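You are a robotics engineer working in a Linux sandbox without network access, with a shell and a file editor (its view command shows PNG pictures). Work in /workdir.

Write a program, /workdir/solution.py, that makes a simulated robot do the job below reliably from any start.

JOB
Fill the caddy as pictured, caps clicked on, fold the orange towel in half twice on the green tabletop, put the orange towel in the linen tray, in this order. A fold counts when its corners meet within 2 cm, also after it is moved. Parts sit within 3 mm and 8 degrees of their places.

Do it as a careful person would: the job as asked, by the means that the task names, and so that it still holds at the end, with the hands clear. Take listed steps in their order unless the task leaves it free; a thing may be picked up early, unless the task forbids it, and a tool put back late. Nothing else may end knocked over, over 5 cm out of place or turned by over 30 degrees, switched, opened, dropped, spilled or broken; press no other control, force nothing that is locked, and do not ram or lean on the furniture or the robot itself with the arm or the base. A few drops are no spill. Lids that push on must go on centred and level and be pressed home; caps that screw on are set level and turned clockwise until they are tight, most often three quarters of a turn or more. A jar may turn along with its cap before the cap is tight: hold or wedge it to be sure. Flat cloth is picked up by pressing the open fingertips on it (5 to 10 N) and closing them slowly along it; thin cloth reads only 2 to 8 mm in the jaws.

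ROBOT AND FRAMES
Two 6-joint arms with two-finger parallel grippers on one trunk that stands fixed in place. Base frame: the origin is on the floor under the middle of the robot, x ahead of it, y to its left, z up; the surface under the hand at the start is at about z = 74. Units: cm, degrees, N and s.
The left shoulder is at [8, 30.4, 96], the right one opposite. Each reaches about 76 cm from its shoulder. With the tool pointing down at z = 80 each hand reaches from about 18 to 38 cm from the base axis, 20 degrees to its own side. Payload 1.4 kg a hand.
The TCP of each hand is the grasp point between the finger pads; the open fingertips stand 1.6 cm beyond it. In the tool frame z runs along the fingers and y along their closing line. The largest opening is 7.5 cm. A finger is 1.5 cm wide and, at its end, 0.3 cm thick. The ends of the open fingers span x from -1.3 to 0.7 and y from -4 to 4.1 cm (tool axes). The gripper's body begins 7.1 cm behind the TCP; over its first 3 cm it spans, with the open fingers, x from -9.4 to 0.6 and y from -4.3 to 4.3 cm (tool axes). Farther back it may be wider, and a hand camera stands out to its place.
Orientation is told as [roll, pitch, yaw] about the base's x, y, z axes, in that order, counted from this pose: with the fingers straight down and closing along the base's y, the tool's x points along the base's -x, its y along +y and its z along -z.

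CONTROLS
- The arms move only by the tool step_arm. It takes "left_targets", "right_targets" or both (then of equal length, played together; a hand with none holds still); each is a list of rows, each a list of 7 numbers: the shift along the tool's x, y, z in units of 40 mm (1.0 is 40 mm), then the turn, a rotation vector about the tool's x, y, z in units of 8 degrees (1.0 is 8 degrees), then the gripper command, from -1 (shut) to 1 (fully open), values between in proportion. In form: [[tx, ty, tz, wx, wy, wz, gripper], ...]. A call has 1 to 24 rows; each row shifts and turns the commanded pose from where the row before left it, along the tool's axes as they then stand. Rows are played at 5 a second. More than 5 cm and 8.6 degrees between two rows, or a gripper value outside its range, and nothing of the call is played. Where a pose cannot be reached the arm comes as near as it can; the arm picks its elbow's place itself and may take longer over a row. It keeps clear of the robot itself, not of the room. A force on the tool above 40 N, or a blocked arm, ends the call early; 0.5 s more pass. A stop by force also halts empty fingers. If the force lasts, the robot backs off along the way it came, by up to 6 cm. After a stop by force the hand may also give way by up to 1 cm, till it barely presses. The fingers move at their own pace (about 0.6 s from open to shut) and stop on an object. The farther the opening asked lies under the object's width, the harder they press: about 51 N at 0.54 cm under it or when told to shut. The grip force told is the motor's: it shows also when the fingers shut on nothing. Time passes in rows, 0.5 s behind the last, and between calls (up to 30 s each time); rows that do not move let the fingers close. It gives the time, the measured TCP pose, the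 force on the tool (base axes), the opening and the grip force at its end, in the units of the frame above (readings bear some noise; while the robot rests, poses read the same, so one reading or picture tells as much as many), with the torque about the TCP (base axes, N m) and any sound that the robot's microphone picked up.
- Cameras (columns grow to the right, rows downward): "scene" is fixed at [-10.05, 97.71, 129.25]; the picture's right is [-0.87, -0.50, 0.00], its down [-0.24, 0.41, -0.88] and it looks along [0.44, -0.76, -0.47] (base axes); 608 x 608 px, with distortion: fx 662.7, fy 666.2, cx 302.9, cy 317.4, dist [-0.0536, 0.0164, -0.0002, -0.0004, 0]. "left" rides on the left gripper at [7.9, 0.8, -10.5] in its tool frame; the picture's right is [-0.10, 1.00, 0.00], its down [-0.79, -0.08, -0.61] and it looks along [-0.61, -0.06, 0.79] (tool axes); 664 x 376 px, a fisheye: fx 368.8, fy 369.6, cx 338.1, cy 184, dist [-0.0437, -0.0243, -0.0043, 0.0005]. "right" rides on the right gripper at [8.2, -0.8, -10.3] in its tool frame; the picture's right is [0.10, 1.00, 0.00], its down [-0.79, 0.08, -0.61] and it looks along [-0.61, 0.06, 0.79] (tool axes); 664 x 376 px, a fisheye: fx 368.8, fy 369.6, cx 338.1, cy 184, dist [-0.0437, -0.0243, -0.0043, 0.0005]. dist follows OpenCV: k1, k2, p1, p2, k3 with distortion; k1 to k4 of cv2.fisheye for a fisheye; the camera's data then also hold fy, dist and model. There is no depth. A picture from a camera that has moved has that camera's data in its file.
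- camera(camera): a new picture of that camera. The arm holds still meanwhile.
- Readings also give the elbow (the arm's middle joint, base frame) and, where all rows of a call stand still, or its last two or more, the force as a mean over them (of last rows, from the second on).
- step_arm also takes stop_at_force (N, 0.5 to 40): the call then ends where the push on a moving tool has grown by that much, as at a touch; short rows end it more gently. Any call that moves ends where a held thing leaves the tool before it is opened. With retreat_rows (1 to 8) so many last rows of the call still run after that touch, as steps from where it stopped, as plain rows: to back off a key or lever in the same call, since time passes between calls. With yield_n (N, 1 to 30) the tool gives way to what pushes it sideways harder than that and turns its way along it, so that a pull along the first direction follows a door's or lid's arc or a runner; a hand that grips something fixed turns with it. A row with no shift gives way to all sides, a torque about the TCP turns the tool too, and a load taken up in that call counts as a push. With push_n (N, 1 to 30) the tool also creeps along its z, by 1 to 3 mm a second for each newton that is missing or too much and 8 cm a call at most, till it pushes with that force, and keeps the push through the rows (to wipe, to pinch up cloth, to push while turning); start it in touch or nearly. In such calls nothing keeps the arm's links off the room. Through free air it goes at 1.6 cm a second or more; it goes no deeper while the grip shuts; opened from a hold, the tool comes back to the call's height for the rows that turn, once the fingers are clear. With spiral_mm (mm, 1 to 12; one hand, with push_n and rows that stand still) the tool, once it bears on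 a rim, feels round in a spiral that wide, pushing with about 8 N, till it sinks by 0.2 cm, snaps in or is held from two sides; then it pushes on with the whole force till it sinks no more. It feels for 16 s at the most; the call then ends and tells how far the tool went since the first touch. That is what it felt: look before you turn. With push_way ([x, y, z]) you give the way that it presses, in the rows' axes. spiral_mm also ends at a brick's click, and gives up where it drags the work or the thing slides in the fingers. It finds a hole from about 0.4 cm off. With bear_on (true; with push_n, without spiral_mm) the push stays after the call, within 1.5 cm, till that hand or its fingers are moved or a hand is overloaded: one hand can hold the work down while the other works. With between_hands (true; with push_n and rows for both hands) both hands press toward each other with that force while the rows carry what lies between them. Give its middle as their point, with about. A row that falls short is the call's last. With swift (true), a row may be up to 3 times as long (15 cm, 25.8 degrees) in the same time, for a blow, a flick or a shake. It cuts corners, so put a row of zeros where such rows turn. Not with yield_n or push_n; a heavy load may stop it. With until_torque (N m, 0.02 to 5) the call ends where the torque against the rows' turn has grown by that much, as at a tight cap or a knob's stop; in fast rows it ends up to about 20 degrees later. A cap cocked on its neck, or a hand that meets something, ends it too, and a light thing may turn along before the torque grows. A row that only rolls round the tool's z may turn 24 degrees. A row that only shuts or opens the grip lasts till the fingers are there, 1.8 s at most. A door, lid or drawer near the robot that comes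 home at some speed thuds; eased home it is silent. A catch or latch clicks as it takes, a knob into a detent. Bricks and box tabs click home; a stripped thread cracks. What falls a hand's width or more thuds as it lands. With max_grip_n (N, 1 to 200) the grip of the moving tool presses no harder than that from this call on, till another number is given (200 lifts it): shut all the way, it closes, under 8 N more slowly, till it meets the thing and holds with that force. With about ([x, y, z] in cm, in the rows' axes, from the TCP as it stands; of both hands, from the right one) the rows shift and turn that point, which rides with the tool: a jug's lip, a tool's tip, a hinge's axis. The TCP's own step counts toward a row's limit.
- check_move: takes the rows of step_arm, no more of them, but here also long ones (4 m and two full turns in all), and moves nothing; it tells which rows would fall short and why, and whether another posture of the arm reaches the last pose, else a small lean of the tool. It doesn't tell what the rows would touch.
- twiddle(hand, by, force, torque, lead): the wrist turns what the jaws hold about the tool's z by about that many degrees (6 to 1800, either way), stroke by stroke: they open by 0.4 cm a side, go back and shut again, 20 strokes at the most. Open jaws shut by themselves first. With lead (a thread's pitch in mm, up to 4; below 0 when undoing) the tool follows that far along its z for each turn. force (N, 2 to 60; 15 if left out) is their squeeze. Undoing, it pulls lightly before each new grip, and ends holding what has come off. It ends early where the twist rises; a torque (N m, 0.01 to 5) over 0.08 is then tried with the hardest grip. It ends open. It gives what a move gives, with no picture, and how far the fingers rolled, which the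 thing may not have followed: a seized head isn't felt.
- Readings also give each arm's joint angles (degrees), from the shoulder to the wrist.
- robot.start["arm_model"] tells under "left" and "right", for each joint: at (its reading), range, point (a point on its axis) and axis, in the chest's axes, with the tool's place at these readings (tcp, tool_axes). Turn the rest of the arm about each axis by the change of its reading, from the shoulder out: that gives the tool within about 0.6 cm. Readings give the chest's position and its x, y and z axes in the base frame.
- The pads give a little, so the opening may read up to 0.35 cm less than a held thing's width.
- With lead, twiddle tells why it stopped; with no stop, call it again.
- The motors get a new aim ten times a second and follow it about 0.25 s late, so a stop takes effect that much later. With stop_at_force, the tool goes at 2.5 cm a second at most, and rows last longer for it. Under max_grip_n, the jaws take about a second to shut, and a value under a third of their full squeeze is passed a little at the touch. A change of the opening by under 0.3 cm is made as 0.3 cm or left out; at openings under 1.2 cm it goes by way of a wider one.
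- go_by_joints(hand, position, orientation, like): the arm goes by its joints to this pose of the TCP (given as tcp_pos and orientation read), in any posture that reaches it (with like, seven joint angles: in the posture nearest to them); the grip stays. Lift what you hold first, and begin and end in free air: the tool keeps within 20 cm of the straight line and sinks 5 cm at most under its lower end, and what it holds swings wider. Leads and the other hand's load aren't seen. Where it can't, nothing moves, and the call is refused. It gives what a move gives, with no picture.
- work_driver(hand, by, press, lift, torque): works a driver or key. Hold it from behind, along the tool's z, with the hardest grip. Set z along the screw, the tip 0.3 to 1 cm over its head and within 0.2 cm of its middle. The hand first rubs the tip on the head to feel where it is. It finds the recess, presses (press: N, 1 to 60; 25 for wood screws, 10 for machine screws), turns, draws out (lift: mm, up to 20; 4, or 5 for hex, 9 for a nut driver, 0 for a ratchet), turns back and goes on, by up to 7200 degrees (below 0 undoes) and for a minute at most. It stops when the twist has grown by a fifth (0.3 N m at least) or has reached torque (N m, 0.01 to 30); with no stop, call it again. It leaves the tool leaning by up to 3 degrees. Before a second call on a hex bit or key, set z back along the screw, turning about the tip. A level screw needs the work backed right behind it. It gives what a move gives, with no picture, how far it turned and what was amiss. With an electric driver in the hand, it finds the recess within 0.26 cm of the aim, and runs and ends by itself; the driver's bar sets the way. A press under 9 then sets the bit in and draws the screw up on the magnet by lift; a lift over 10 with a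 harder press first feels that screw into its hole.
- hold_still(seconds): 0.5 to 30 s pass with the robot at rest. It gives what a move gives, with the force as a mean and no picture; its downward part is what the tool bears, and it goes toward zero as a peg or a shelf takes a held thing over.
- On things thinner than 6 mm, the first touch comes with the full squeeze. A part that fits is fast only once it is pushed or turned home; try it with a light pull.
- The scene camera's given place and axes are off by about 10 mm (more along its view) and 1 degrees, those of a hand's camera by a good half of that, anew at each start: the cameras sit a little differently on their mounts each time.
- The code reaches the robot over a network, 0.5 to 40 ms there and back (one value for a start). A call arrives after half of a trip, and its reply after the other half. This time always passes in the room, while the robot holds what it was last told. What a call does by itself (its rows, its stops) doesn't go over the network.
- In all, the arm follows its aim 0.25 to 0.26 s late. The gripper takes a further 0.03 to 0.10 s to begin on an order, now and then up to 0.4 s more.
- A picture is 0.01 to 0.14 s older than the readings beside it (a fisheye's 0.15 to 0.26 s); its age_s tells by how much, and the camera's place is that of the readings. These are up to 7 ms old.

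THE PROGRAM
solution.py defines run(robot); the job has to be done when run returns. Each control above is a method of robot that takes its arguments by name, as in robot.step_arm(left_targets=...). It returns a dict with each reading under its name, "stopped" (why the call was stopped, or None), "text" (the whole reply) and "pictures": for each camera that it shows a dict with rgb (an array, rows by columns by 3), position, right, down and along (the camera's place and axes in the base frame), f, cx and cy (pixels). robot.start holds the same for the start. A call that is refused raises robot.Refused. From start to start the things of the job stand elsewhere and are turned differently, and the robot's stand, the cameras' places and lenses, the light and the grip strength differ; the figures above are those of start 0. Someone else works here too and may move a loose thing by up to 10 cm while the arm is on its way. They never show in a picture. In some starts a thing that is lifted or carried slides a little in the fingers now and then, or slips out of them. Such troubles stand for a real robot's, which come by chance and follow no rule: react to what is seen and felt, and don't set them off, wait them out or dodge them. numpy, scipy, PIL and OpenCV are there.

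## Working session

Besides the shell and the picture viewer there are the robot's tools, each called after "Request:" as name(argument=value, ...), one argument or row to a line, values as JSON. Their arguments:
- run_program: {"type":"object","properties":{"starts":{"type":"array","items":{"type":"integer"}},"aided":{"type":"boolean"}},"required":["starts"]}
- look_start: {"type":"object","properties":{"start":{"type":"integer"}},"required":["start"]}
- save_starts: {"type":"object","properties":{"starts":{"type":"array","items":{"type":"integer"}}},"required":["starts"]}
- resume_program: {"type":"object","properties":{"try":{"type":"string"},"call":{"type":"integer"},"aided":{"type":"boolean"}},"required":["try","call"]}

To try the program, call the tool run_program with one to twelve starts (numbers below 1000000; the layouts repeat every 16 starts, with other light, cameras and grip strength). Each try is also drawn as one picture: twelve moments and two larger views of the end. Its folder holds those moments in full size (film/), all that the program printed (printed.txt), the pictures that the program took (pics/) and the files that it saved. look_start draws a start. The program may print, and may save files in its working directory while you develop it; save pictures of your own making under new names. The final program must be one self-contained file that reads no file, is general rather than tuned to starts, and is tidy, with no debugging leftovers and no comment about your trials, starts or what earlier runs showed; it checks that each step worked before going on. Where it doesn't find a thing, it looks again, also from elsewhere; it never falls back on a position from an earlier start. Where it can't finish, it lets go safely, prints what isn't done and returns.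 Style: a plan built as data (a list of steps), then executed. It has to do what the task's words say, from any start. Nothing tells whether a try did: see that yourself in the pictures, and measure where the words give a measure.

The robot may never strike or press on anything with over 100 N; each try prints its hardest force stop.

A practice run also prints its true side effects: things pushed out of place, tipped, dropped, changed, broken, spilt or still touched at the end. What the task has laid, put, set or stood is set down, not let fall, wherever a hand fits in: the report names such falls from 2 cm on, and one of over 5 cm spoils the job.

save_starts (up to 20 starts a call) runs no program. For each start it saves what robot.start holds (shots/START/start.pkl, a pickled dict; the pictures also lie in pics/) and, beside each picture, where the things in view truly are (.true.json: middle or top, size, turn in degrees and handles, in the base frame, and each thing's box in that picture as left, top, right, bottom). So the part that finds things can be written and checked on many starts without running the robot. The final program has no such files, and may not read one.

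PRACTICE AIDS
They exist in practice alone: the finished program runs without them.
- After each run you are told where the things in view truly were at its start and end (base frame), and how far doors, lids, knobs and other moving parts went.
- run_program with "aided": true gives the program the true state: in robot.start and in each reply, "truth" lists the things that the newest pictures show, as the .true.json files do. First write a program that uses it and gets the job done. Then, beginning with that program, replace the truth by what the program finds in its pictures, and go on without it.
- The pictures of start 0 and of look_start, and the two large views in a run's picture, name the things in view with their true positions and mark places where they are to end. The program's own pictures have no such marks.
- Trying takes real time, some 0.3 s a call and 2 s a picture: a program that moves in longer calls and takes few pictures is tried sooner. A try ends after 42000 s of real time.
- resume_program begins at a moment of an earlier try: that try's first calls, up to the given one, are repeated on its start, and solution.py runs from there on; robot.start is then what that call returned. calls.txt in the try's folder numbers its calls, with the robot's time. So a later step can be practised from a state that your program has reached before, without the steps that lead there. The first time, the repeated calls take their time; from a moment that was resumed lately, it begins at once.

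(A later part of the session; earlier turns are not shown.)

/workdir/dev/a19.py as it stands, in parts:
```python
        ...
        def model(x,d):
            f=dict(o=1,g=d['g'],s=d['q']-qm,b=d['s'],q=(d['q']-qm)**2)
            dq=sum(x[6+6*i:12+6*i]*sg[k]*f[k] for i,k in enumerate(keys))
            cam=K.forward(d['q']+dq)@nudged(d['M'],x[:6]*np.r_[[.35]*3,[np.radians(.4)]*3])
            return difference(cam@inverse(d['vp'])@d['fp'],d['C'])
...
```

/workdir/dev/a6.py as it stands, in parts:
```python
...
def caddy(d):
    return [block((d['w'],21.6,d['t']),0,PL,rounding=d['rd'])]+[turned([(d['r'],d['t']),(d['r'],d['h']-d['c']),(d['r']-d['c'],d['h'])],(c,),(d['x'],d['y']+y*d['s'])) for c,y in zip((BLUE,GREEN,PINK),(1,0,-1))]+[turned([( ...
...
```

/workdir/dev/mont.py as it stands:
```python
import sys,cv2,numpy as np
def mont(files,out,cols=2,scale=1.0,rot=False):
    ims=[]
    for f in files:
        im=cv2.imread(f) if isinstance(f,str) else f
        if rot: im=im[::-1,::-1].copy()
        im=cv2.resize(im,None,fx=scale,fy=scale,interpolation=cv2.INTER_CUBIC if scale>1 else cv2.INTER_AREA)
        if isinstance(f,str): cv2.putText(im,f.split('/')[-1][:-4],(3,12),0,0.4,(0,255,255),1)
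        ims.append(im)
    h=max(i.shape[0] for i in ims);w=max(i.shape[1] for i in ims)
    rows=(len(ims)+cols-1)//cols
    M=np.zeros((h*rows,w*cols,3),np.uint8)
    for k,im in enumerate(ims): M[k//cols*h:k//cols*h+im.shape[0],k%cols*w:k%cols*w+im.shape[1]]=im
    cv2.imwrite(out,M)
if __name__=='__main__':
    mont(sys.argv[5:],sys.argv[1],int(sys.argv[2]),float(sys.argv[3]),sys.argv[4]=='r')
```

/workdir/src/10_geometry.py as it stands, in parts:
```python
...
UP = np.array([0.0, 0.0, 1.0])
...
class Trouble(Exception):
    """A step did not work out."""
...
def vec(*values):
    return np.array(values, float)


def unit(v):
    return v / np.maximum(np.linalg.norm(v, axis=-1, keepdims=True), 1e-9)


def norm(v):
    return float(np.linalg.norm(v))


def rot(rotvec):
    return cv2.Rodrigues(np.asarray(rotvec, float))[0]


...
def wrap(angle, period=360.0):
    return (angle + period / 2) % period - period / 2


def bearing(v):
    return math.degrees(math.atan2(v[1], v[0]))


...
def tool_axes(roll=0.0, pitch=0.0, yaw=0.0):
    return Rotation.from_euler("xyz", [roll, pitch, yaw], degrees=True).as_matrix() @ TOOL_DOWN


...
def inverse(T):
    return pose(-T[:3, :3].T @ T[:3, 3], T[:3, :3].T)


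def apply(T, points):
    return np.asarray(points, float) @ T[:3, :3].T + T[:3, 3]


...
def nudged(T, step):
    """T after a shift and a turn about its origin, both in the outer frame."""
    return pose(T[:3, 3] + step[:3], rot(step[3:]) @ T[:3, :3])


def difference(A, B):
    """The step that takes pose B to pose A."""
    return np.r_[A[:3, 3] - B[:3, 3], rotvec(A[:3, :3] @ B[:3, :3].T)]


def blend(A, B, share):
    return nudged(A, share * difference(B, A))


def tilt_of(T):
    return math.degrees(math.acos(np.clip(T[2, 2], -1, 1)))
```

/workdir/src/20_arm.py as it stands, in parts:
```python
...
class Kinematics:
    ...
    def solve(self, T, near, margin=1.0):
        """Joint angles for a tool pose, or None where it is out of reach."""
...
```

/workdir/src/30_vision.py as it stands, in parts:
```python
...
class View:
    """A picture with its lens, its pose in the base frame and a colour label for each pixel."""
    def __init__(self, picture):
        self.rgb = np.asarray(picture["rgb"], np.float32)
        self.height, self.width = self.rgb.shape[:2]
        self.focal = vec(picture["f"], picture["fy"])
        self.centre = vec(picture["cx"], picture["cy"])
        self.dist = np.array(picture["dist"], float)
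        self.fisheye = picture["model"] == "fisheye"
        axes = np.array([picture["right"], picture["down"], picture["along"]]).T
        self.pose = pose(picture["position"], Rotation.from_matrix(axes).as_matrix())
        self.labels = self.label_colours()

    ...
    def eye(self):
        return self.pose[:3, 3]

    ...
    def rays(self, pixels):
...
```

View /workdir/v/a.png

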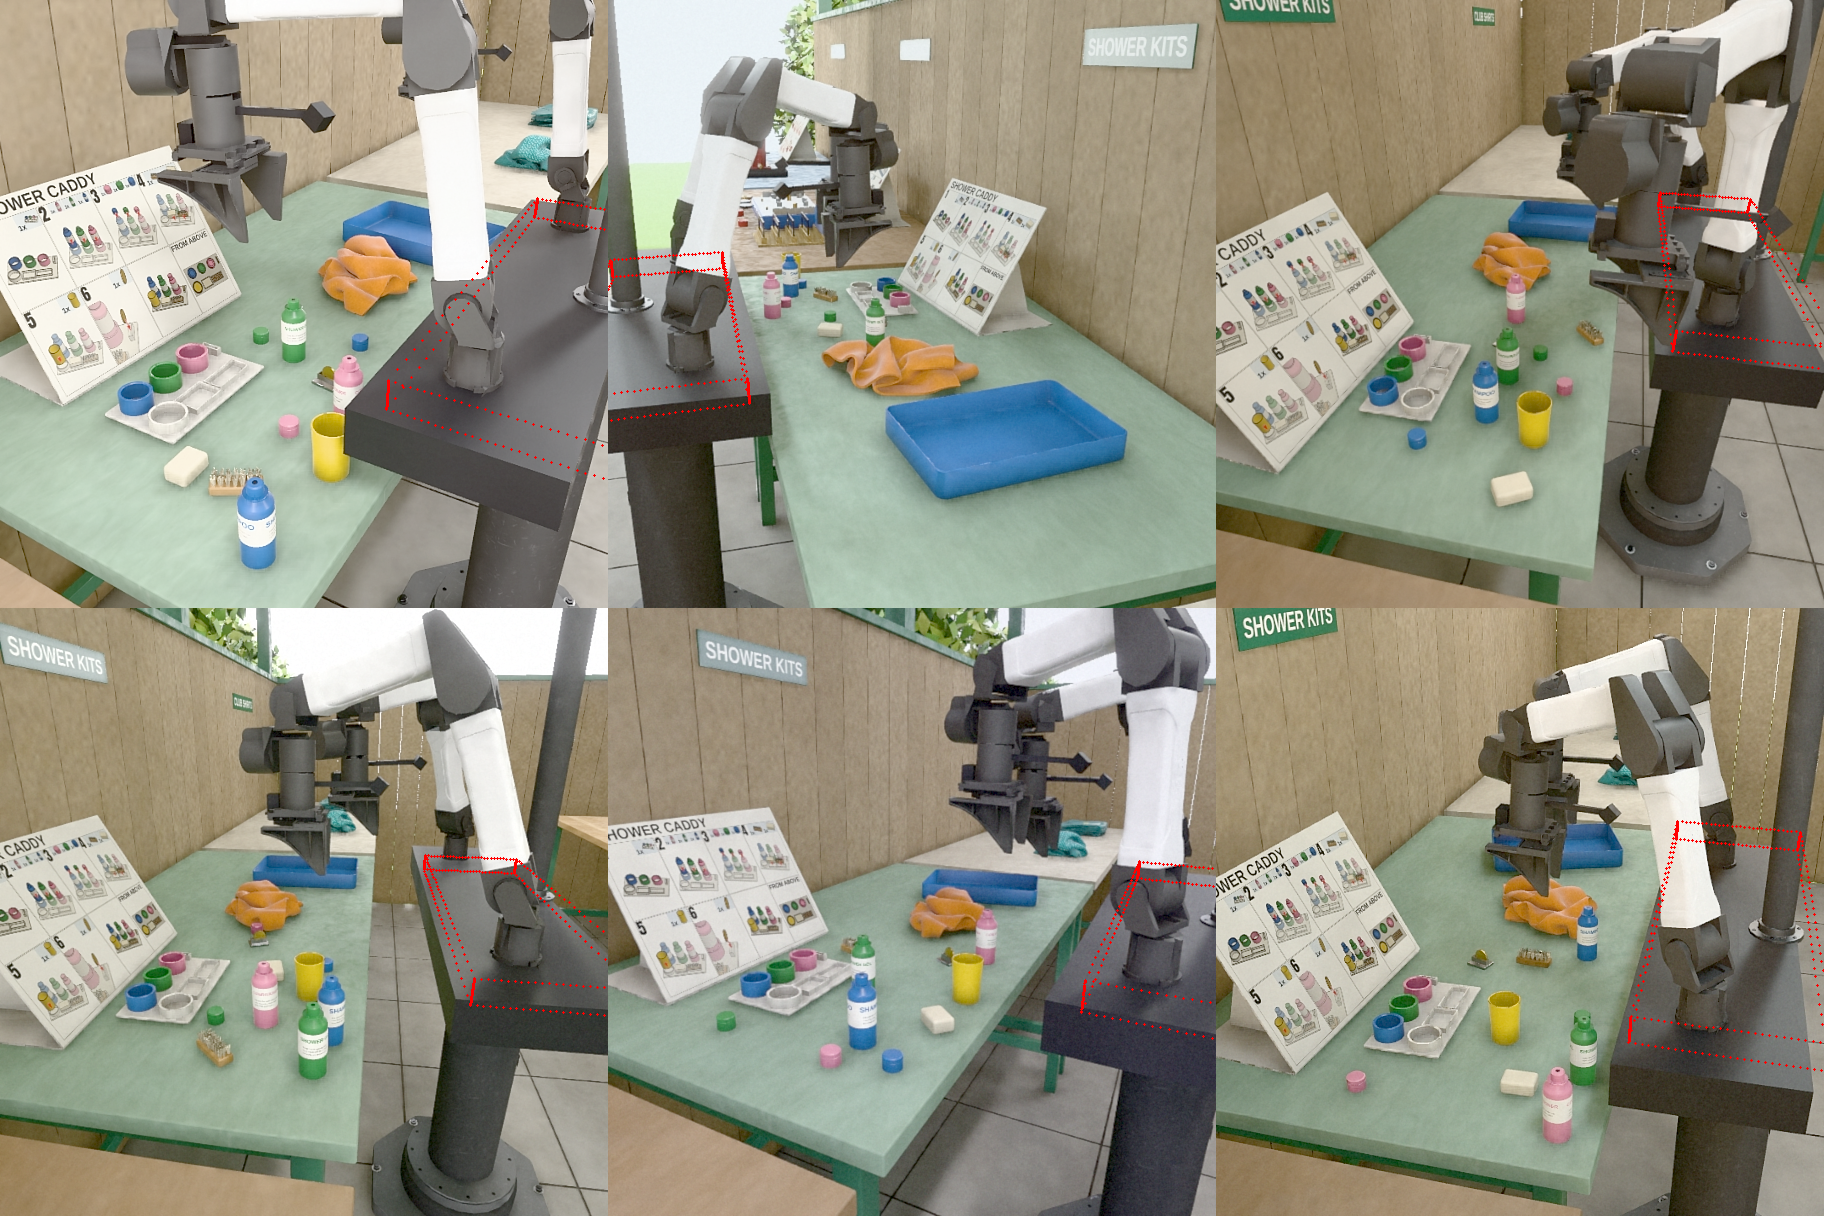

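```bash
cd /workdir && cat > dev/a24.py <<'EOF'
exec(open('dev/vt.py').read())
def tri(obs):
    A=0;b=0
    for i,u in obs.items():
        s=pickle.load(open(f'shots/{i}/start.pkl','rb'));v=View(s['pictures']['scene']);r=v.rays(vec(*u));M=np.eye(3)-np.outer(r,r);A=A+M;b=b+M@v.eye
    return np.linalg.solve(A,b)
print(tri({0:(345,420),5:(436,360),7:(468,407),9:(433,422),12:(395,458),2:(129,262)}))
print(tri({0:(345,457),5:(437,388),7:(467,437),9:(433,452),12:(395,495)}))
# board
for i in (2,6,12,14):
    import json,glob
    for f in glob.glob(f'shots/{i}/pics/*.true.json'):
        for t in json.load(open(f))['things']:
            if t['name']=='leaflet': print(i,t)
EOF
python3 dev/a24.py
```

```text
[15.67 43.01 83.34]
[14.84 45.66 80.51]
2 {'name': 'leaflet', 'centre': [70.8, 21.8, 87.3], 'size': [42.0, 19.3, 26.5], 'yaw': -82.0, 'tilt': 0, 'foot_top_z': [74.0, 100.5], 'box': [289, 178, 445, 336]}
2 {'name': 'leaflet', 'centre': [70.8, 21.8, 87.3], 'size': [42.0, 19.3, 26.5], 'yaw': -82.0, 'tilt': 0, 'foot_top_z': [74.0, 100.5], 'box': [360, 239, 637, 457]}
2 {'name': 'leaflet', 'centre': [70.8, 21.8, 87.3], 'size': [42.0, 19.3, 26.5], 'yaw': -82.0, 'tilt': 0, 'foot_top_z': [74.0, 100.5], 'box': [214, 204, 600, 458]}
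6 {'name': 'leaflet', 'centre': [70.0, 10.8, 87.3], 'size': [42.0, 19.3, 26.5], 'yaw': -97.0, 'tilt': 0, 'foot_top_z': [74.0, 100.5], 'box': [-16, 198, 174, 460]}
6 {'name': 'leaflet', 'centre': [70.0, 10.8, 87.3], 'size': [42.0, 19.3, 26.5], 'yaw': -97.0, 'tilt': 0, 'foot_top_z': [74.0, 100.5], 'box': [296, 232, 588, 475]}
6 {'name': 'leaflet', 'centre': [70.0, 10.8, 87.3], 'size': [42.0, 19.3, 26.5], 'yaw': -97.0, 'tilt': 0, 'foot_top_z': [74.0, 100.5], 'box': [249, 248, 510, 437]}
12 {'name': 'leaflet', 'centre': [71.0, 19.4, 87.3], 'size': [42.0, 19.3, 26.5], 'yaw': -94.0, 'tilt': 0, 'foot_top_z': [74.0, 100.5], 'box': [-17, 203, 204, 468]}
12 {'name': 'leaflet', 'centre': [71.0, 19.4, 87.3], 'size': [42.0, 19.3, 26.5], 'yaw': -94.0, 'tilt': 0, 'foot_top_z': [74.0, 100.5], 'box': [407, 222, 675, 470]}
12 {'name': 'leaflet', 'centre': [71.0, 19.4, 87.3], 'size': [42.0, 19.3, 26.5], 'yaw': -94.0, 'tilt': 0, 'foot_top_z': [74.0, 100.5], 'box': [277, 221, 608, 451]}
14 {'name': 'leaflet', 'centre': [67.3, 34.0, 87.3], 'size': [42.0, 19.3, 26.5], 'yaw': -85.0, 'tilt': 0, 'foot_top_z': [74.0, 100.5], 'box': [59, 219, 234, 395]}
14 {'name': 'leaflet', 'centre': [67.3, 34.0, 87.3], 'size': [42.0, 19.3, 26.5], 'yaw': -85.0, 'tilt': 0, 'foot_top_z': [74.0, 100.5], 'box': [373, 239, 638, 463]}
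14 {'name': 'leaflet', 'centre': [67.3, 34.0, 87.3], 'size': [42.0, 19.3, 26.5], 'yaw': -85.0, 'tilt': 0, 'foot_top_z': [74.0, 100.5], 'box': [239, 182, 599, 449]}
```

```bash
cd /workdir
cat > src/20_arm.py <<'EOF'

# ---------------------------------------------------------------- arms

WIDEST = 7.5
PAD = vec(-0.12, 0.0, 0.9)


class Kinematics:
    """One arm's joints as the robot describes them."""

    JOINTS = [0, 1, 3, 4, 5, 6]

    def __init__(self, model, chest):
        self.zero = np.array(model["at"])[self.JOINTS]
        self.limits = np.array(model["range"])[self.JOINTS]
        self.points = np.array(model["point"])[self.JOINTS] + chest
        self.axes = unit(np.array(model["axis"])[self.JOINTS])
        self.tool = pose(np.array(model["tcp"]) + chest, squared(np.array(model["tool_axes"]).T))

    def chain(self, q):
        """The tool's pose, and each joint's point and axis."""
        R, t = np.eye(3), np.zeros(3)
        points, axes = np.empty((6, 3)), np.empty((6, 3))
        for i in range(6):
            points[i], axes[i] = R @ self.points[i] + t, R @ self.axes[i]
            R = R @ rot(self.axes[i] * math.radians(q[i] - self.zero[i]))
            t = points[i] - R @ self.points[i]
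        return pose(t, R) @ self.tool, points, axes

    def forward(self, q):
        return self.chain(q)[0]

    def levers(self, q, point):
        """How a point riding with the tool moves, in cm for each radian of each joint."""
        T, points, axes = self.chain(q)
        return cross(axes, apply(T, point) - points).T

    def weight_torques(self, q):
        """Roughly what the arm's own weight puts on each joint, in N m."""
        T, points, axes = self.chain(q)
        middles = np.array([points[0], (points[1] + points[2]) / 2, (points[2] + points[3]) / 2,
                            (points[3] + points[4]) / 2, points[5], apply(T, (-4, 0, -9))])
        weights = np.triu(np.tile(vec(0, 12, 10, 4.5, 4, 7), (6, 1)))
        arms = weights @ middles - weights.sum(axis=1, keepdims=True) * points
        return np.einsum("ij,ij->i", cross(arms, -UP), axes) / 100

    def solve(self, T, near, margin=0.0):
        """Joint angles for a tool pose, or None where it is out of reach."""
        low, high = self.limits[:, 0] + margin, self.limits[:, 1] - margin
        low[2] = max(low[2], 12 + 3 * margin)
        q = np.clip(np.array(near, float), low, high)
        for _ in range(30):
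            now, points, axes = self.chain(q)
            miss = np.r_[T[:3, 3] - now[:3, 3], 20 * cv2.Rodrigues(T[:3, :3] @ now[:3, :3].T)[0].ravel()]
            if norm(miss) < 0.004:
                return q
            J = np.vstack([cross(axes, now[:3, 3] - points).T, 20 * axes.T])
            step = np.degrees(np.linalg.solve(J.T @ J + 0.3 * np.eye(6), J.T @ miss))
            moved = np.clip(q + step * min(1.0, 30 / np.abs(step).max()), low, high)
            if np.abs(moved - q).max() < 1e-3 + 0.05 * min(np.abs(step).max(), 30):
                break
            q = moved
        return None


class Arm:
    """An arm's readings and commands, and how its true pose differs from them.

    errors holds the camera's slip on its mount (6), the joints' offsets (6) and their flex under weight (3).
    """

    ERRORS = vec(0, 0, 0, 0, 0, 0, 0, 0, 0, 0, 0, 0, 0.04, 0.06, 0.45)
    SPREADS = vec(0.6, 0.5, 0.6, 0.6, 0.6, 0.6, 0.7, 1.2, 1.2, 2.2, 2.2, 2.2, 0.06, 0.1, 0.25)
    SLACK = vec(0.14, 0.08, 0.05, 0, 0.03, 0)
    STIFFNESS = vec(80, 80, 80, 10.5, 10.5, 10.5)

    def __init__(self, name, start):
        self.name, self.side = name, 1 if name == "left" else -1
        self.kin = Kinematics(start["arm_model"][name], vec(*start["chest position"]))
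        self.errors = self.ERRORS.copy()
        self.lag = np.outer([-1, 0, 1], [0.2, 0.8, 0.55, 0.45, 0.3, 0.35])
        self.way = np.zeros(6, int)
        self.read(start)
        self.mount = inverse(self.kin.forward(self.q)) @ camera_pose(start["pictures"][name])
        self.aim, self.goal = self.q.copy(), self.q.copy()
        self.opening, self.push = WIDEST, np.zeros(3)

    def read(self, reply):
        coarse = np.array(reply[f"{self.name}_joint angles"])[Kinematics.JOINTS]
        told = pose(reply[f"{self.name}_tcp_pos"], tool_axes(*reply[f"{self.name}_orientation"]))
        fine = self.kin.solve(told, coarse, -5)
        self.q = coarse if fine is None else fine
        self.width = reply[f"{self.name}_width"]

    def bend(self, q, errors):
        return errors[6:12] + np.r_[0, errors[12:15], errors[14], 0] * self.kin.weight_torques(q)

    def pose_at(self, q, errors=None):
        return self.kin.forward(q + self.bend(q, self.errors if errors is None else errors))

    def pose(self, errors=None):
        """Where the tool truly is."""
        return self.pose_at(self.q - self.SLACK * self.way, errors)

    def camera(self, errors=None):
        errors = self.errors if errors is None else errors
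        return self.pose(errors) @ nudged(np.eye(4), np.r_[errors[:3], np.radians(errors[3:6])]) @ self.mount

    def joints_for(self, T, near=None, margin=0.0):
        """The readings at which the tool is truly at T, or None."""
        if near is None:
            turn = -bearing(T[:3, 3] - self.kin.points[0])
            near = vec(turn, 20, 85, 65, 90, wrap(turn + bearing(-T[:3, 0])))
        true = self.kin.solve(T, near, -5)
        if true is None:
            return None
        q = true - self.bend(true, self.errors)
        inside = (q >= self.kin.limits[:, 0] + margin).all() and (q <= self.kin.limits[:, 1] - margin).all()
        return q if inside and q[2] >= 12 + 4 * margin else None

    def reaches(self, *poses, margin=2.5):
        return all(self.joints_for(T, margin=margin) is not None for T in poses)

    def along(self, poses, start=None):
        """Joint angles for a run of poses."""
        path = [self.q if start is None else start]
        for T in poses:
            path.append(self.joints_for(T, path[-1], -1.5))
            if path[-1] is None:
                raise Trouble(f"the {self.name} hand cannot reach {T[:3, 3].round(1)}")
        return path[1:]

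    def line(self, T, step=3.0, start=None):
        """A straight path to T, from here or from the end of another path."""
        first = self.pose() if start is None else self.pose_at(start)
        count = steps_between(first, T, step)
        return self.along([blend(first, T, (i + 1) / count) for i in range(count)], start)

    def swing(self, T, start=None):
        """A path to T on which all joints turn evenly."""
        start = self.q if start is None else start
        end = self.joints_for(T)
        if end is None:
            raise Trouble(f"the {self.name} hand cannot reach {T[:3, 3].round(1)}")
        count = max(steps_between(self.pose_at(start), T, 3.6), math.ceil(np.abs(end - start).max() / 9))
        return [start + (end - start) * (i + 1) / count for i in range(count)]

    def rows(self, path, opening, push):
        """Rows of step_arm for a path. The aim leads each joint by its friction, and by the spring for a push."""
        rows, before = [], self.q
        openings = np.linspace(self.opening, opening, len(path) + 1)[1:]
        pushes = np.linspace(self.push, push, len(path) + 1)[1:]
        for q, self.opening, pushing in zip(path, openings, pushes):
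            moving = np.abs(q - before) > 0.03
            self.way = np.where(moving, np.sign(q - before), self.way).astype(int)
            spring = np.degrees(pushing @ self.kin.levers(q, PAD) / 100 / self.STIFFNESS)
            aim = q + (self.lag[self.way + 1, range(6)] + self.SLACK * self.way) + spring
            if not (pushing.any() or self.push.any()):
                aim = np.where(moving, aim, self.aim)
            aim = np.clip(aim, self.kin.limits[:, 0] + 0.3, self.kin.limits[:, 1] - 0.3)
            step = difference(inverse(self.kin.forward(self.aim)) @ self.kin.forward(aim), np.eye(4))
            rows.append(np.r_[step[:3] / 4, np.degrees(step[3:]) / 8, 2 * self.opening / WIDEST - 1])
            self.aim, self.push, self.goal = aim, pushing, q
            before = np.where(moving, q, before)
        return rows

    def learn_lag(self, moved):
        for joint in np.flatnonzero((np.abs(moved) > 1.5) & (self.way != 0)):
            seen = self.aim[joint] - self.q[joint]
            if abs(seen) < 2:
                self.lag[self.way[joint] + 1, joint] += 0.12 * (seen - self.lag[self.way[joint] + 1, joint])
EOF
python3 - <<'EOF'
import re
p='/workdir/src/10_geometry.py';s=open(p).read()
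s=s.replace('''def rot(rotvec):''','''def cross(a, b):
    return a[..., [1, 2, 0]] * b[..., [2, 0, 1]] - a[..., [2, 0, 1]] * b[..., [1, 2, 0]]


def squared(R):
    return Rotation.from_matrix(R).as_matrix()


def rot(rotvec):''')
s=s.replace('''def tilt_of(T):''','''def steps_between(A, B, step):
    gap = difference(B, A)
    return max(1, math.ceil(norm(gap[:3]) / step), math.ceil(math.degrees(norm(gap[3:])) / min(6.5, 3 * step)))


def camera_pose(picture):
    return pose(picture["position"], squared(np.array([picture["right"], picture["down"], picture["along"]]).T))


def tilt_of(T):''')
open(p,'w').write(s)
p='/workdir/src/30_vision.py';s=open(p).read()
s=s.replace('''        axes = np.array([picture["right"], picture["down"], picture["along"]]).T
        self.pose = pose(picture["position"], Rotation.from_matrix(axes).as_matrix())
''','''        self.pose = camera_pose(picture)
''')
open(p,'w').write(s)
EOF
python3 - <<'EOF'
import pickle
s=pickle.load(open('/workdir/shots/3/start.pkl','rb'));print([k for k in s]);print(s['chest position'],s['chest axes'])
exec(open('/workdir/dev/vt.py').read())
A=Arm('left',s);B=Arm('right',s)
for a,T in [(A,(22,46,98,0,0,0)),(A,(22,30,98,0,0,0)),(A,(23,14,98,0,0,0)),(A,(30,22,98,0,0,75)),(A,(32,30,98,0,0,-70)),(A,(40,28,96,0,0,0)),(A,(20,46,96,0,8,0)),(B,(28,-33,100,0,-10,0)),(B,(32,-8,96,0,-5,50))]:
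    t=time.time();print(T,a.joints_for(pose(T[:3],tool_axes(*T[3:]))),time.time()-t)
EOF
```

```text
['stopped', 'text', 't', 'left_tcp_pos', 'left_orientation', 'left_force', 'left_ft_torque', 'left_width', 'left_gripper_force', 'left_joint angles', 'left_elbow', 'right_tcp_pos', 'right_orientation', 'right_force', 'right_ft_torque', 'right_width', 'right_gripper_force', 'right_joint angles', 'right_elbow', 'chest position', 'chest axes', 'pictures', 'arm_model']
[-0.0, -0.01, 95.99] [[1.0, 0.0004, 0.0], [-0.0004, 1.0, 0.0], [0.0, 0.0, 1.0]]
(22, 46, 98, 0, 0, 0) [-38.14  -2.98 106.98  75.47  90.01 -38.13] 0.0008165836334228516
(22, 30, 98, 0, 0, 0) [ -0.04 -15.1  117.2   77.43  90.    -0.03] 0.0007231235504150391
(23, 14, 98, 0, 0, 0) [ 36.77  -1.31 105.35  75.41  89.99  36.77] 0.0006585121154785156
(30, 22, 98, 0, 0, 75) [  8.47  -4.12 108.05  75.53  89.99  83.48] 0.0006372928619384766
(32, 30, 98, 0, 0, -70) [  8.52   1.08 102.95  75.41  90.01 -61.48] 0.0006308555603027344
(40, 28, 96, 0, 0, 0) [ 2.96 24.82 77.94 76.55 90.    2.97] 0.0004954338073730469
(20, 46, 96, 0, 8, 0) [-37.77  -0.32 110.82  75.39  94.92 -37.49] 0.0006601810455322266
(28, -33, 100, 0, -10, 0) [ -7.28 -10.5  108.15  71.78  88.73  -7.17] 0.0007488727569580078
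(32, -8, 96, 0, -5, 50) [41.02 19.85 84.27 70.19 89.22 -8.95] 0.000980377197265625
```

```bash
cd /workdir && ls -la . src dev
```

```text
.:
total 56
drwxr-xr-x  9 agent agent 4096 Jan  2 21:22 .
drwxr-xr-x 22 root  root  4096 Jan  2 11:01 ..
drwxr-xr-x  2 agent agent 4096 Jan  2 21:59 dev
drwxr-xr-x  2 agent agent 4096 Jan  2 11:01 pics
drwxr-xr-x  9 agent agent 4096 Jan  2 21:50 runs
drwxr-xr-x 18 agent agent 4096 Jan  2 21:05 shots
-rw-r--r--  1 agent agent 9850 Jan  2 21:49 solution.py
drwxr-xr-x  2 agent agent 4096 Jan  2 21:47 src
drwxr-xr-x  3 agent agent 4096 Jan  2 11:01 start0
-rw-r--r--  1 agent agent  874 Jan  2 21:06 truth_all.py
drwxr-xr-x  2 agent agent 4096 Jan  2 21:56 v

dev:
total 156
drwxr-xr-x 2 agent agent 4096 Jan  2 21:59 .
drwxr-xr-x 9 agent agent 4096 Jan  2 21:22 ..
-rw-r--r-- 1 agent agent  508 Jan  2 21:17 a1.py
-rw-r--r-- 1 agent agent  925 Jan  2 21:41 a10.py
-rw-r--r-- 1 agent agent 1154 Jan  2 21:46 a11.py
-rw-r--r-- 1 agent agent  621 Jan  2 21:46 a12.py
-rw-r--r-- 1 agent agent  922 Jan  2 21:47 a13.py
-rw-r--r-- 1 agent agent  534 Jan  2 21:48 a14.py
-rw-r--r-- 1 agent agent  792 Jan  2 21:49 a15.py
-rw-r--r-- 1 agent agent 1193 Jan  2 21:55 a16.py
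-rw-r--r-- 1 agent agent  760 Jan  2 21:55 a17.py
-rw-r--r-- 1 agent agent 1050 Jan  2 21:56 a18.py
-rw-r--r-- 1 agent agent 1721 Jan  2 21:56 a19.py
-rw-r--r-- 1 agent agent  968 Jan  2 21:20 a2.py
-rw-r--r-- 1 agent agent  329 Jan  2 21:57 a20.py
-rw-r--r-- 1 agent agent 1399 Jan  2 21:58 a21.py
-rw-r--r-- 1 agent agent  584 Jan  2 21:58 a22.py
-rw-r--r-- 1 agent agent  674 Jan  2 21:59 a23.py
-rw-r--r-- 1 agent agent  630 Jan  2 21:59 a24.py
-rw-r--r-- 1 agent agent 1315 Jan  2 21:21 a3.py
-rw-r--r-- 1 agent agent 1717 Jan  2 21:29 a4.py
-rw-r--r-- 1 agent agent  505 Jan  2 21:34 a5.py
-rw-r--r-- 1 agent agent  946 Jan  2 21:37 a6.py
-rw-r--r-- 1 agent agent 2198 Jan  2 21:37 a7.py
-rw-r--r-- 1 agent agent  549 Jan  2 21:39 a8.py
-rw-r--r-- 1 agent agent  357 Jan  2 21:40 a9.py
-rw-r--r-- 1 agent agent 3282 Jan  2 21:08 base0.py
-rw-r--r-- 1 agent agent  851 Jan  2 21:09 e1.py
-rw-r--r-- 1 agent agent 1400 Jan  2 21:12 e2.py
-rw-r--r-- 1 agent agent 1705 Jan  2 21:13 e3.py
-rw-r--r-- 1 agent agent  828 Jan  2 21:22 e4.py
-rw-r--r-- 1 agent agent 1505 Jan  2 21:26 e5.py
-rw-r--r-- 1 agent agent 2153 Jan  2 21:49 e6.py
-rw-r--r-- 1 agent agent  805 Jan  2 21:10 mont.py
-rw-r--r-- 1 agent agent  461 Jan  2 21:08 reach.py
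-rw-r--r-- 1 agent agent 3553 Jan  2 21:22 rig0.py
-rw-r--r-- 1 agent agent 4519 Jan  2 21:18 sfm.py
-rw-r--r-- 1 agent agent 3075 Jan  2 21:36 vt.py

src:
total 44
drwxr-xr-x 2 agent agent  4096 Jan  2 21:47 .
drwxr-xr-x 9 agent agent  4096 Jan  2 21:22 ..
-rw-r--r-- 1 agent agent  2626 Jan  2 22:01 10_geometry.py
-rw-r--r-- 1 agent agent  8280 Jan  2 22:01 20_arm.py
-rw-r--r-- 1 agent agent 12891 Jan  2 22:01 30_vision.py
-rw-r--r-- 1 agent agent  1211 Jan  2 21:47 35_things.py
```

```bash
cd /workdir && cat src/10_geometry.py src/20_arm.py
```

```text
import math

import cv2
import numpy as np
from scipy import ndimage
from scipy.spatial import ConvexHull
from scipy.spatial.transform import Rotation

TABLE_Z = 74.0
UP = np.array([0.0, 0.0, 1.0])
HANDS = ("left", "right")
TOOL_DOWN = np.diag([-1.0, 1.0, -1.0])


class Trouble(Exception):
    """A step did not work out."""


# ---------------------------------------------------------------- geometry

def vec(*values):
    return np.array(values, float)


def unit(v):
    return v / np.maximum(np.linalg.norm(v, axis=-1, keepdims=True), 1e-9)


def norm(v):
    return float(np.linalg.norm(v))


def cross(a, b):
    return a[..., [1, 2, 0]] * b[..., [2, 0, 1]] - a[..., [2, 0, 1]] * b[..., [1, 2, 0]]


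def squared(R):
    return Rotation.from_matrix(R).as_matrix()


def rot(rotvec):
    return cv2.Rodrigues(np.asarray(rotvec, float))[0]


def rotvec(R):
    return Rotation.from_matrix(R).as_rotvec()


def wrap(angle, period=360.0):
    return (angle + period / 2) % period - period / 2


def bearing(v):
    return math.degrees(math.atan2(v[1], v[0]))


def heading(degrees):
    return vec(math.cos(math.radians(degrees)), math.sin(math.radians(degrees)), 0.0)


def turn_z(degrees):
    return rot(UP * math.radians(degrees))


def tool_axes(roll=0.0, pitch=0.0, yaw=0.0):
    return Rotation.from_euler("xyz", [roll, pitch, yaw], degrees=True).as_matrix() @ TOOL_DOWN


def tool_angles(R):
    return Rotation.from_matrix(R @ TOOL_DOWN.T).as_euler("xyz", degrees=True)


def pose(position=(0, 0, 0), R=None):
    T = np.eye(4)
    T[:3, 3] = position
    if R is not None:
        T[:3, :3] = R
    return T


def inverse(T):
    return pose(-T[:3, :3].T @ T[:3, 3], T[:3, :3].T)


def apply(T, points):
    return np.asarray(points, float) @ T[:3, :3].T + T[:3, 3]


def shifted(T, shift):
    return pose(T[:3, 3] + shift, T[:3, :3])


def nudged(T, step):
    """T after a shift and a turn about its origin, both in the outer frame."""
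    return pose(T[:3, 3] + step[:3], rot(step[3:]) @ T[:3, :3])


def difference(A, B):
    """The step that takes pose B to pose A."""
    return np.r_[A[:3, 3] - B[:3, 3], rotvec(A[:3, :3] @ B[:3, :3].T)]


def blend(A, B, share):
    return nudged(A, share * difference(B, A))


def steps_between(A, B, step):
    gap = difference(B, A)
    return max(1, math.ceil(norm(gap[:3]) / step), math.ceil(math.degrees(norm(gap[3:])) / min(6.5, 3 * step)))


def camera_pose(picture):
    return pose(picture["position"], squared(np.array([picture["right"], picture["down"], picture["along"]]).T))


def tilt_of(T):
    return math.degrees(math.acos(np.clip(T[2, 2], -1, 1)))



# ---------------------------------------------------------------- arms

WIDEST = 7.5
PAD = vec(-0.12, 0.0, 0.9)


class Kinematics:
    """One arm's joints as the robot describes them."""

    JOINTS = [0, 1, 3, 4, 5, 6]

    def __init__(self, model, chest):
        self.zero = np.array(model["at"])[self.JOINTS]
        self.limits = np.array(model["range"])[self.JOINTS]
        self.points = np.array(model["point"])[self.JOINTS] + chest
        self.axes = unit(np.array(model["axis"])[self.JOINTS])
        self.tool = pose(np.array(model["tcp"]) + chest, squared(np.array(model["tool_axes"]).T))

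    def chain(self, q):
        """The tool's pose, and each joint's point and axis."""
        R, t = np.eye(3), np.zeros(3)
        points, axes = np.empty((6, 3)), np.empty((6, 3))
        for i in range(6):
            points[i], axes[i] = R @ self.points[i] + t, R @ self.axes[i]
            R = R @ rot(self.axes[i] * math.radians(q[i] - self.zero[i]))
            t = points[i] - R @ self.points[i]
        return pose(t, R) @ self.tool, points, axes

    def forward(self, q):
        return self.chain(q)[0]

    def levers(self, q, point):
        """How a point riding with the tool moves, in cm for each radian of each joint."""
        T, points, axes = self.chain(q)
        return cross(axes, apply(T, point) - points).T

    def weight_torques(self, q):
        """Roughly what the arm's own weight puts on each joint, in N m."""
        T, points, axes = self.chain(q)
        middles = np.array([points[0], (points[1] + points[2]) / 2, (points[2] + points[3]) / 2,
                            (points[3] + points[4]) / 2, points[5], apply(T, (-4, 0, -9))])
        weights = np.triu(np.tile(vec(0, 12, 10, 4.5, 4, 7), (6, 1)))
        arms = weights @ middles - weights.sum(axis=1, keepdims=True) * points
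        return np.einsum("ij,ij->i", cross(arms, -UP), axes) / 100

    def solve(self, T, near, margin=0.0):
        """Joint angles for a tool pose, or None where it is out of reach."""
        low, high = self.limits[:, 0] + margin, self.limits[:, 1] - margin
        low[2] = max(low[2], 12 + 3 * margin)
        q = np.clip(np.array(near, float), low, high)
        for _ in range(30):
            now, points, axes = self.chain(q)
            miss = np.r_[T[:3, 3] - now[:3, 3], 20 * cv2.Rodrigues(T[:3, :3] @ now[:3, :3].T)[0].ravel()]
            if norm(miss) < 0.004:
                return q
            J = np.vstack([cross(axes, now[:3, 3] - points).T, 20 * axes.T])
            step = np.degrees(np.linalg.solve(J.T @ J + 0.3 * np.eye(6), J.T @ miss))
            moved = np.clip(q + step * min(1.0, 30 / np.abs(step).max()), low, high)
            if np.abs(moved - q).max() < 1e-3 + 0.05 * min(np.abs(step).max(), 30):
                break
            q = moved
        return None


class Arm:
    """An arm's readings and commands, and how its true pose differs from them.

    errors holds the camera's slip on its mount (6), the joints' offsets (6) and their flex under weight (3).
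    """

    ERRORS = vec(0, 0, 0, 0, 0, 0, 0, 0, 0, 0, 0, 0, 0.04, 0.06, 0.45)
    SPREADS = vec(0.6, 0.5, 0.6, 0.6, 0.6, 0.6, 0.7, 1.2, 1.2, 2.2, 2.2, 2.2, 0.06, 0.1, 0.25)
    SLACK = vec(0.14, 0.08, 0.05, 0, 0.03, 0)
    STIFFNESS = vec(80, 80, 80, 10.5, 10.5, 10.5)

    def __init__(self, name, start):
        self.name, self.side = name, 1 if name == "left" else -1
        self.kin = Kinematics(start["arm_model"][name], vec(*start["chest position"]))
        self.errors = self.ERRORS.copy()
        self.lag = np.outer([-1, 0, 1], [0.2, 0.8, 0.55, 0.45, 0.3, 0.35])
        self.way = np.zeros(6, int)
        self.read(start)
        self.mount = inverse(self.kin.forward(self.q)) @ camera_pose(start["pictures"][name])
        self.aim, self.goal = self.q.copy(), self.q.copy()
        self.opening, self.push = WIDEST, np.zeros(3)

    def read(self, reply):
        coarse = np.array(reply[f"{self.name}_joint angles"])[Kinematics.JOINTS]
        told = pose(reply[f"{self.name}_tcp_pos"], tool_axes(*reply[f"{self.name}_orientation"]))
        fine = self.kin.solve(told, coarse, -5)
        self.q = coarse if fine is None else fine
        self.width = reply[f"{self.name}_width"]

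    def bend(self, q, errors):
        return errors[6:12] + np.r_[0, errors[12:15], errors[14], 0] * self.kin.weight_torques(q)

    def pose_at(self, q, errors=None):
        return self.kin.forward(q + self.bend(q, self.errors if errors is None else errors))

    def pose(self, errors=None):
        """Where the tool truly is."""
        return self.pose_at(self.q - self.SLACK * self.way, errors)

    def camera(self, errors=None):
        errors = self.errors if errors is None else errors
        return self.pose(errors) @ nudged(np.eye(4), np.r_[errors[:3], np.radians(errors[3:6])]) @ self.mount

    def joints_for(self, T, near=None, margin=0.0):
        """The readings at which the tool is truly at T, or None."""
        if near is None:
            turn = -bearing(T[:3, 3] - self.kin.points[0])
            near = vec(turn, 20, 85, 65, 90, wrap(turn + bearing(-T[:3, 0])))
        true = self.kin.solve(T, near, -5)
        if true is None:
            return None
        q = true - self.bend(true, self.errors)
        inside = (q >= self.kin.limits[:, 0] + margin).all() and (q <= self.kin.limits[:, 1] - margin).all()
        return q if inside and q[2] >= 12 + 4 * margin else None

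    def reaches(self, *poses, margin=2.5):
        return all(self.joints_for(T, margin=margin) is not None for T in poses)

    def along(self, poses, start=None):
        """Joint angles for a run of poses."""
        path = [self.q if start is None else start]
        for T in poses:
            path.append(self.joints_for(T, path[-1], -1.5))
            if path[-1] is None:
                raise Trouble(f"the {self.name} hand cannot reach {T[:3, 3].round(1)}")
        return path[1:]

    def line(self, T, step=3.0, start=None):
        """A straight path to T, from here or from the end of another path."""
        first = self.pose() if start is None else self.pose_at(start)
        count = steps_between(first, T, step)
        return self.along([blend(first, T, (i + 1) / count) for i in range(count)], start)

    def swing(self, T, start=None):
        """A path to T on which all joints turn evenly."""
        start = self.q if start is None else start
        end = self.joints_for(T)
        if end is None:
            raise Trouble(f"the {self.name} hand cannot reach {T[:3, 3].round(1)}")
        count = max(steps_between(self.pose_at(start), T, 3.6), math.ceil(np.abs(end - start).max() / 9))
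        return [start + (end - start) * (i + 1) / count for i in range(count)]

    def rows(self, path, opening, push):
        """Rows of step_arm for a path. The aim leads each joint by its friction, and by the spring for a push."""
        rows, before = [], self.q
        openings = np.linspace(self.opening, opening, len(path) + 1)[1:]
        pushes = np.linspace(self.push, push, len(path) + 1)[1:]
        for q, self.opening, pushing in zip(path, openings, pushes):
            moving = np.abs(q - before) > 0.03
            self.way = np.where(moving, np.sign(q - before), self.way).astype(int)
            spring = np.degrees(pushing @ self.kin.levers(q, PAD) / 100 / self.STIFFNESS)
            aim = q + (self.lag[self.way + 1, range(6)] + self.SLACK * self.way) + spring
            if not (pushing.any() or self.push.any()):
                aim = np.where(moving, aim, self.aim)
            aim = np.clip(aim, self.kin.limits[:, 0] + 0.3, self.kin.limits[:, 1] - 0.3)
            step = difference(inverse(self.kin.forward(self.aim)) @ self.kin.forward(aim), np.eye(4))
            rows.append(np.r_[step[:3] / 4, np.degrees(step[3:]) / 8, 2 * self.opening / WIDEST - 1])
            self.aim, self.push, self.goal = aim, pushing, q
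            before = np.where(moving, q, before)
        return rows

    def learn_lag(self, moved):
        for joint in np.flatnonzero((np.abs(moved) > 1.5) & (self.way != 0)):
            seen = self.aim[joint] - self.q[joint]
            if abs(seen) < 2:
                self.lag[self.way[joint] + 1, joint] += 0.12 * (seen - self.lag[self.way[joint] + 1, joint])
```

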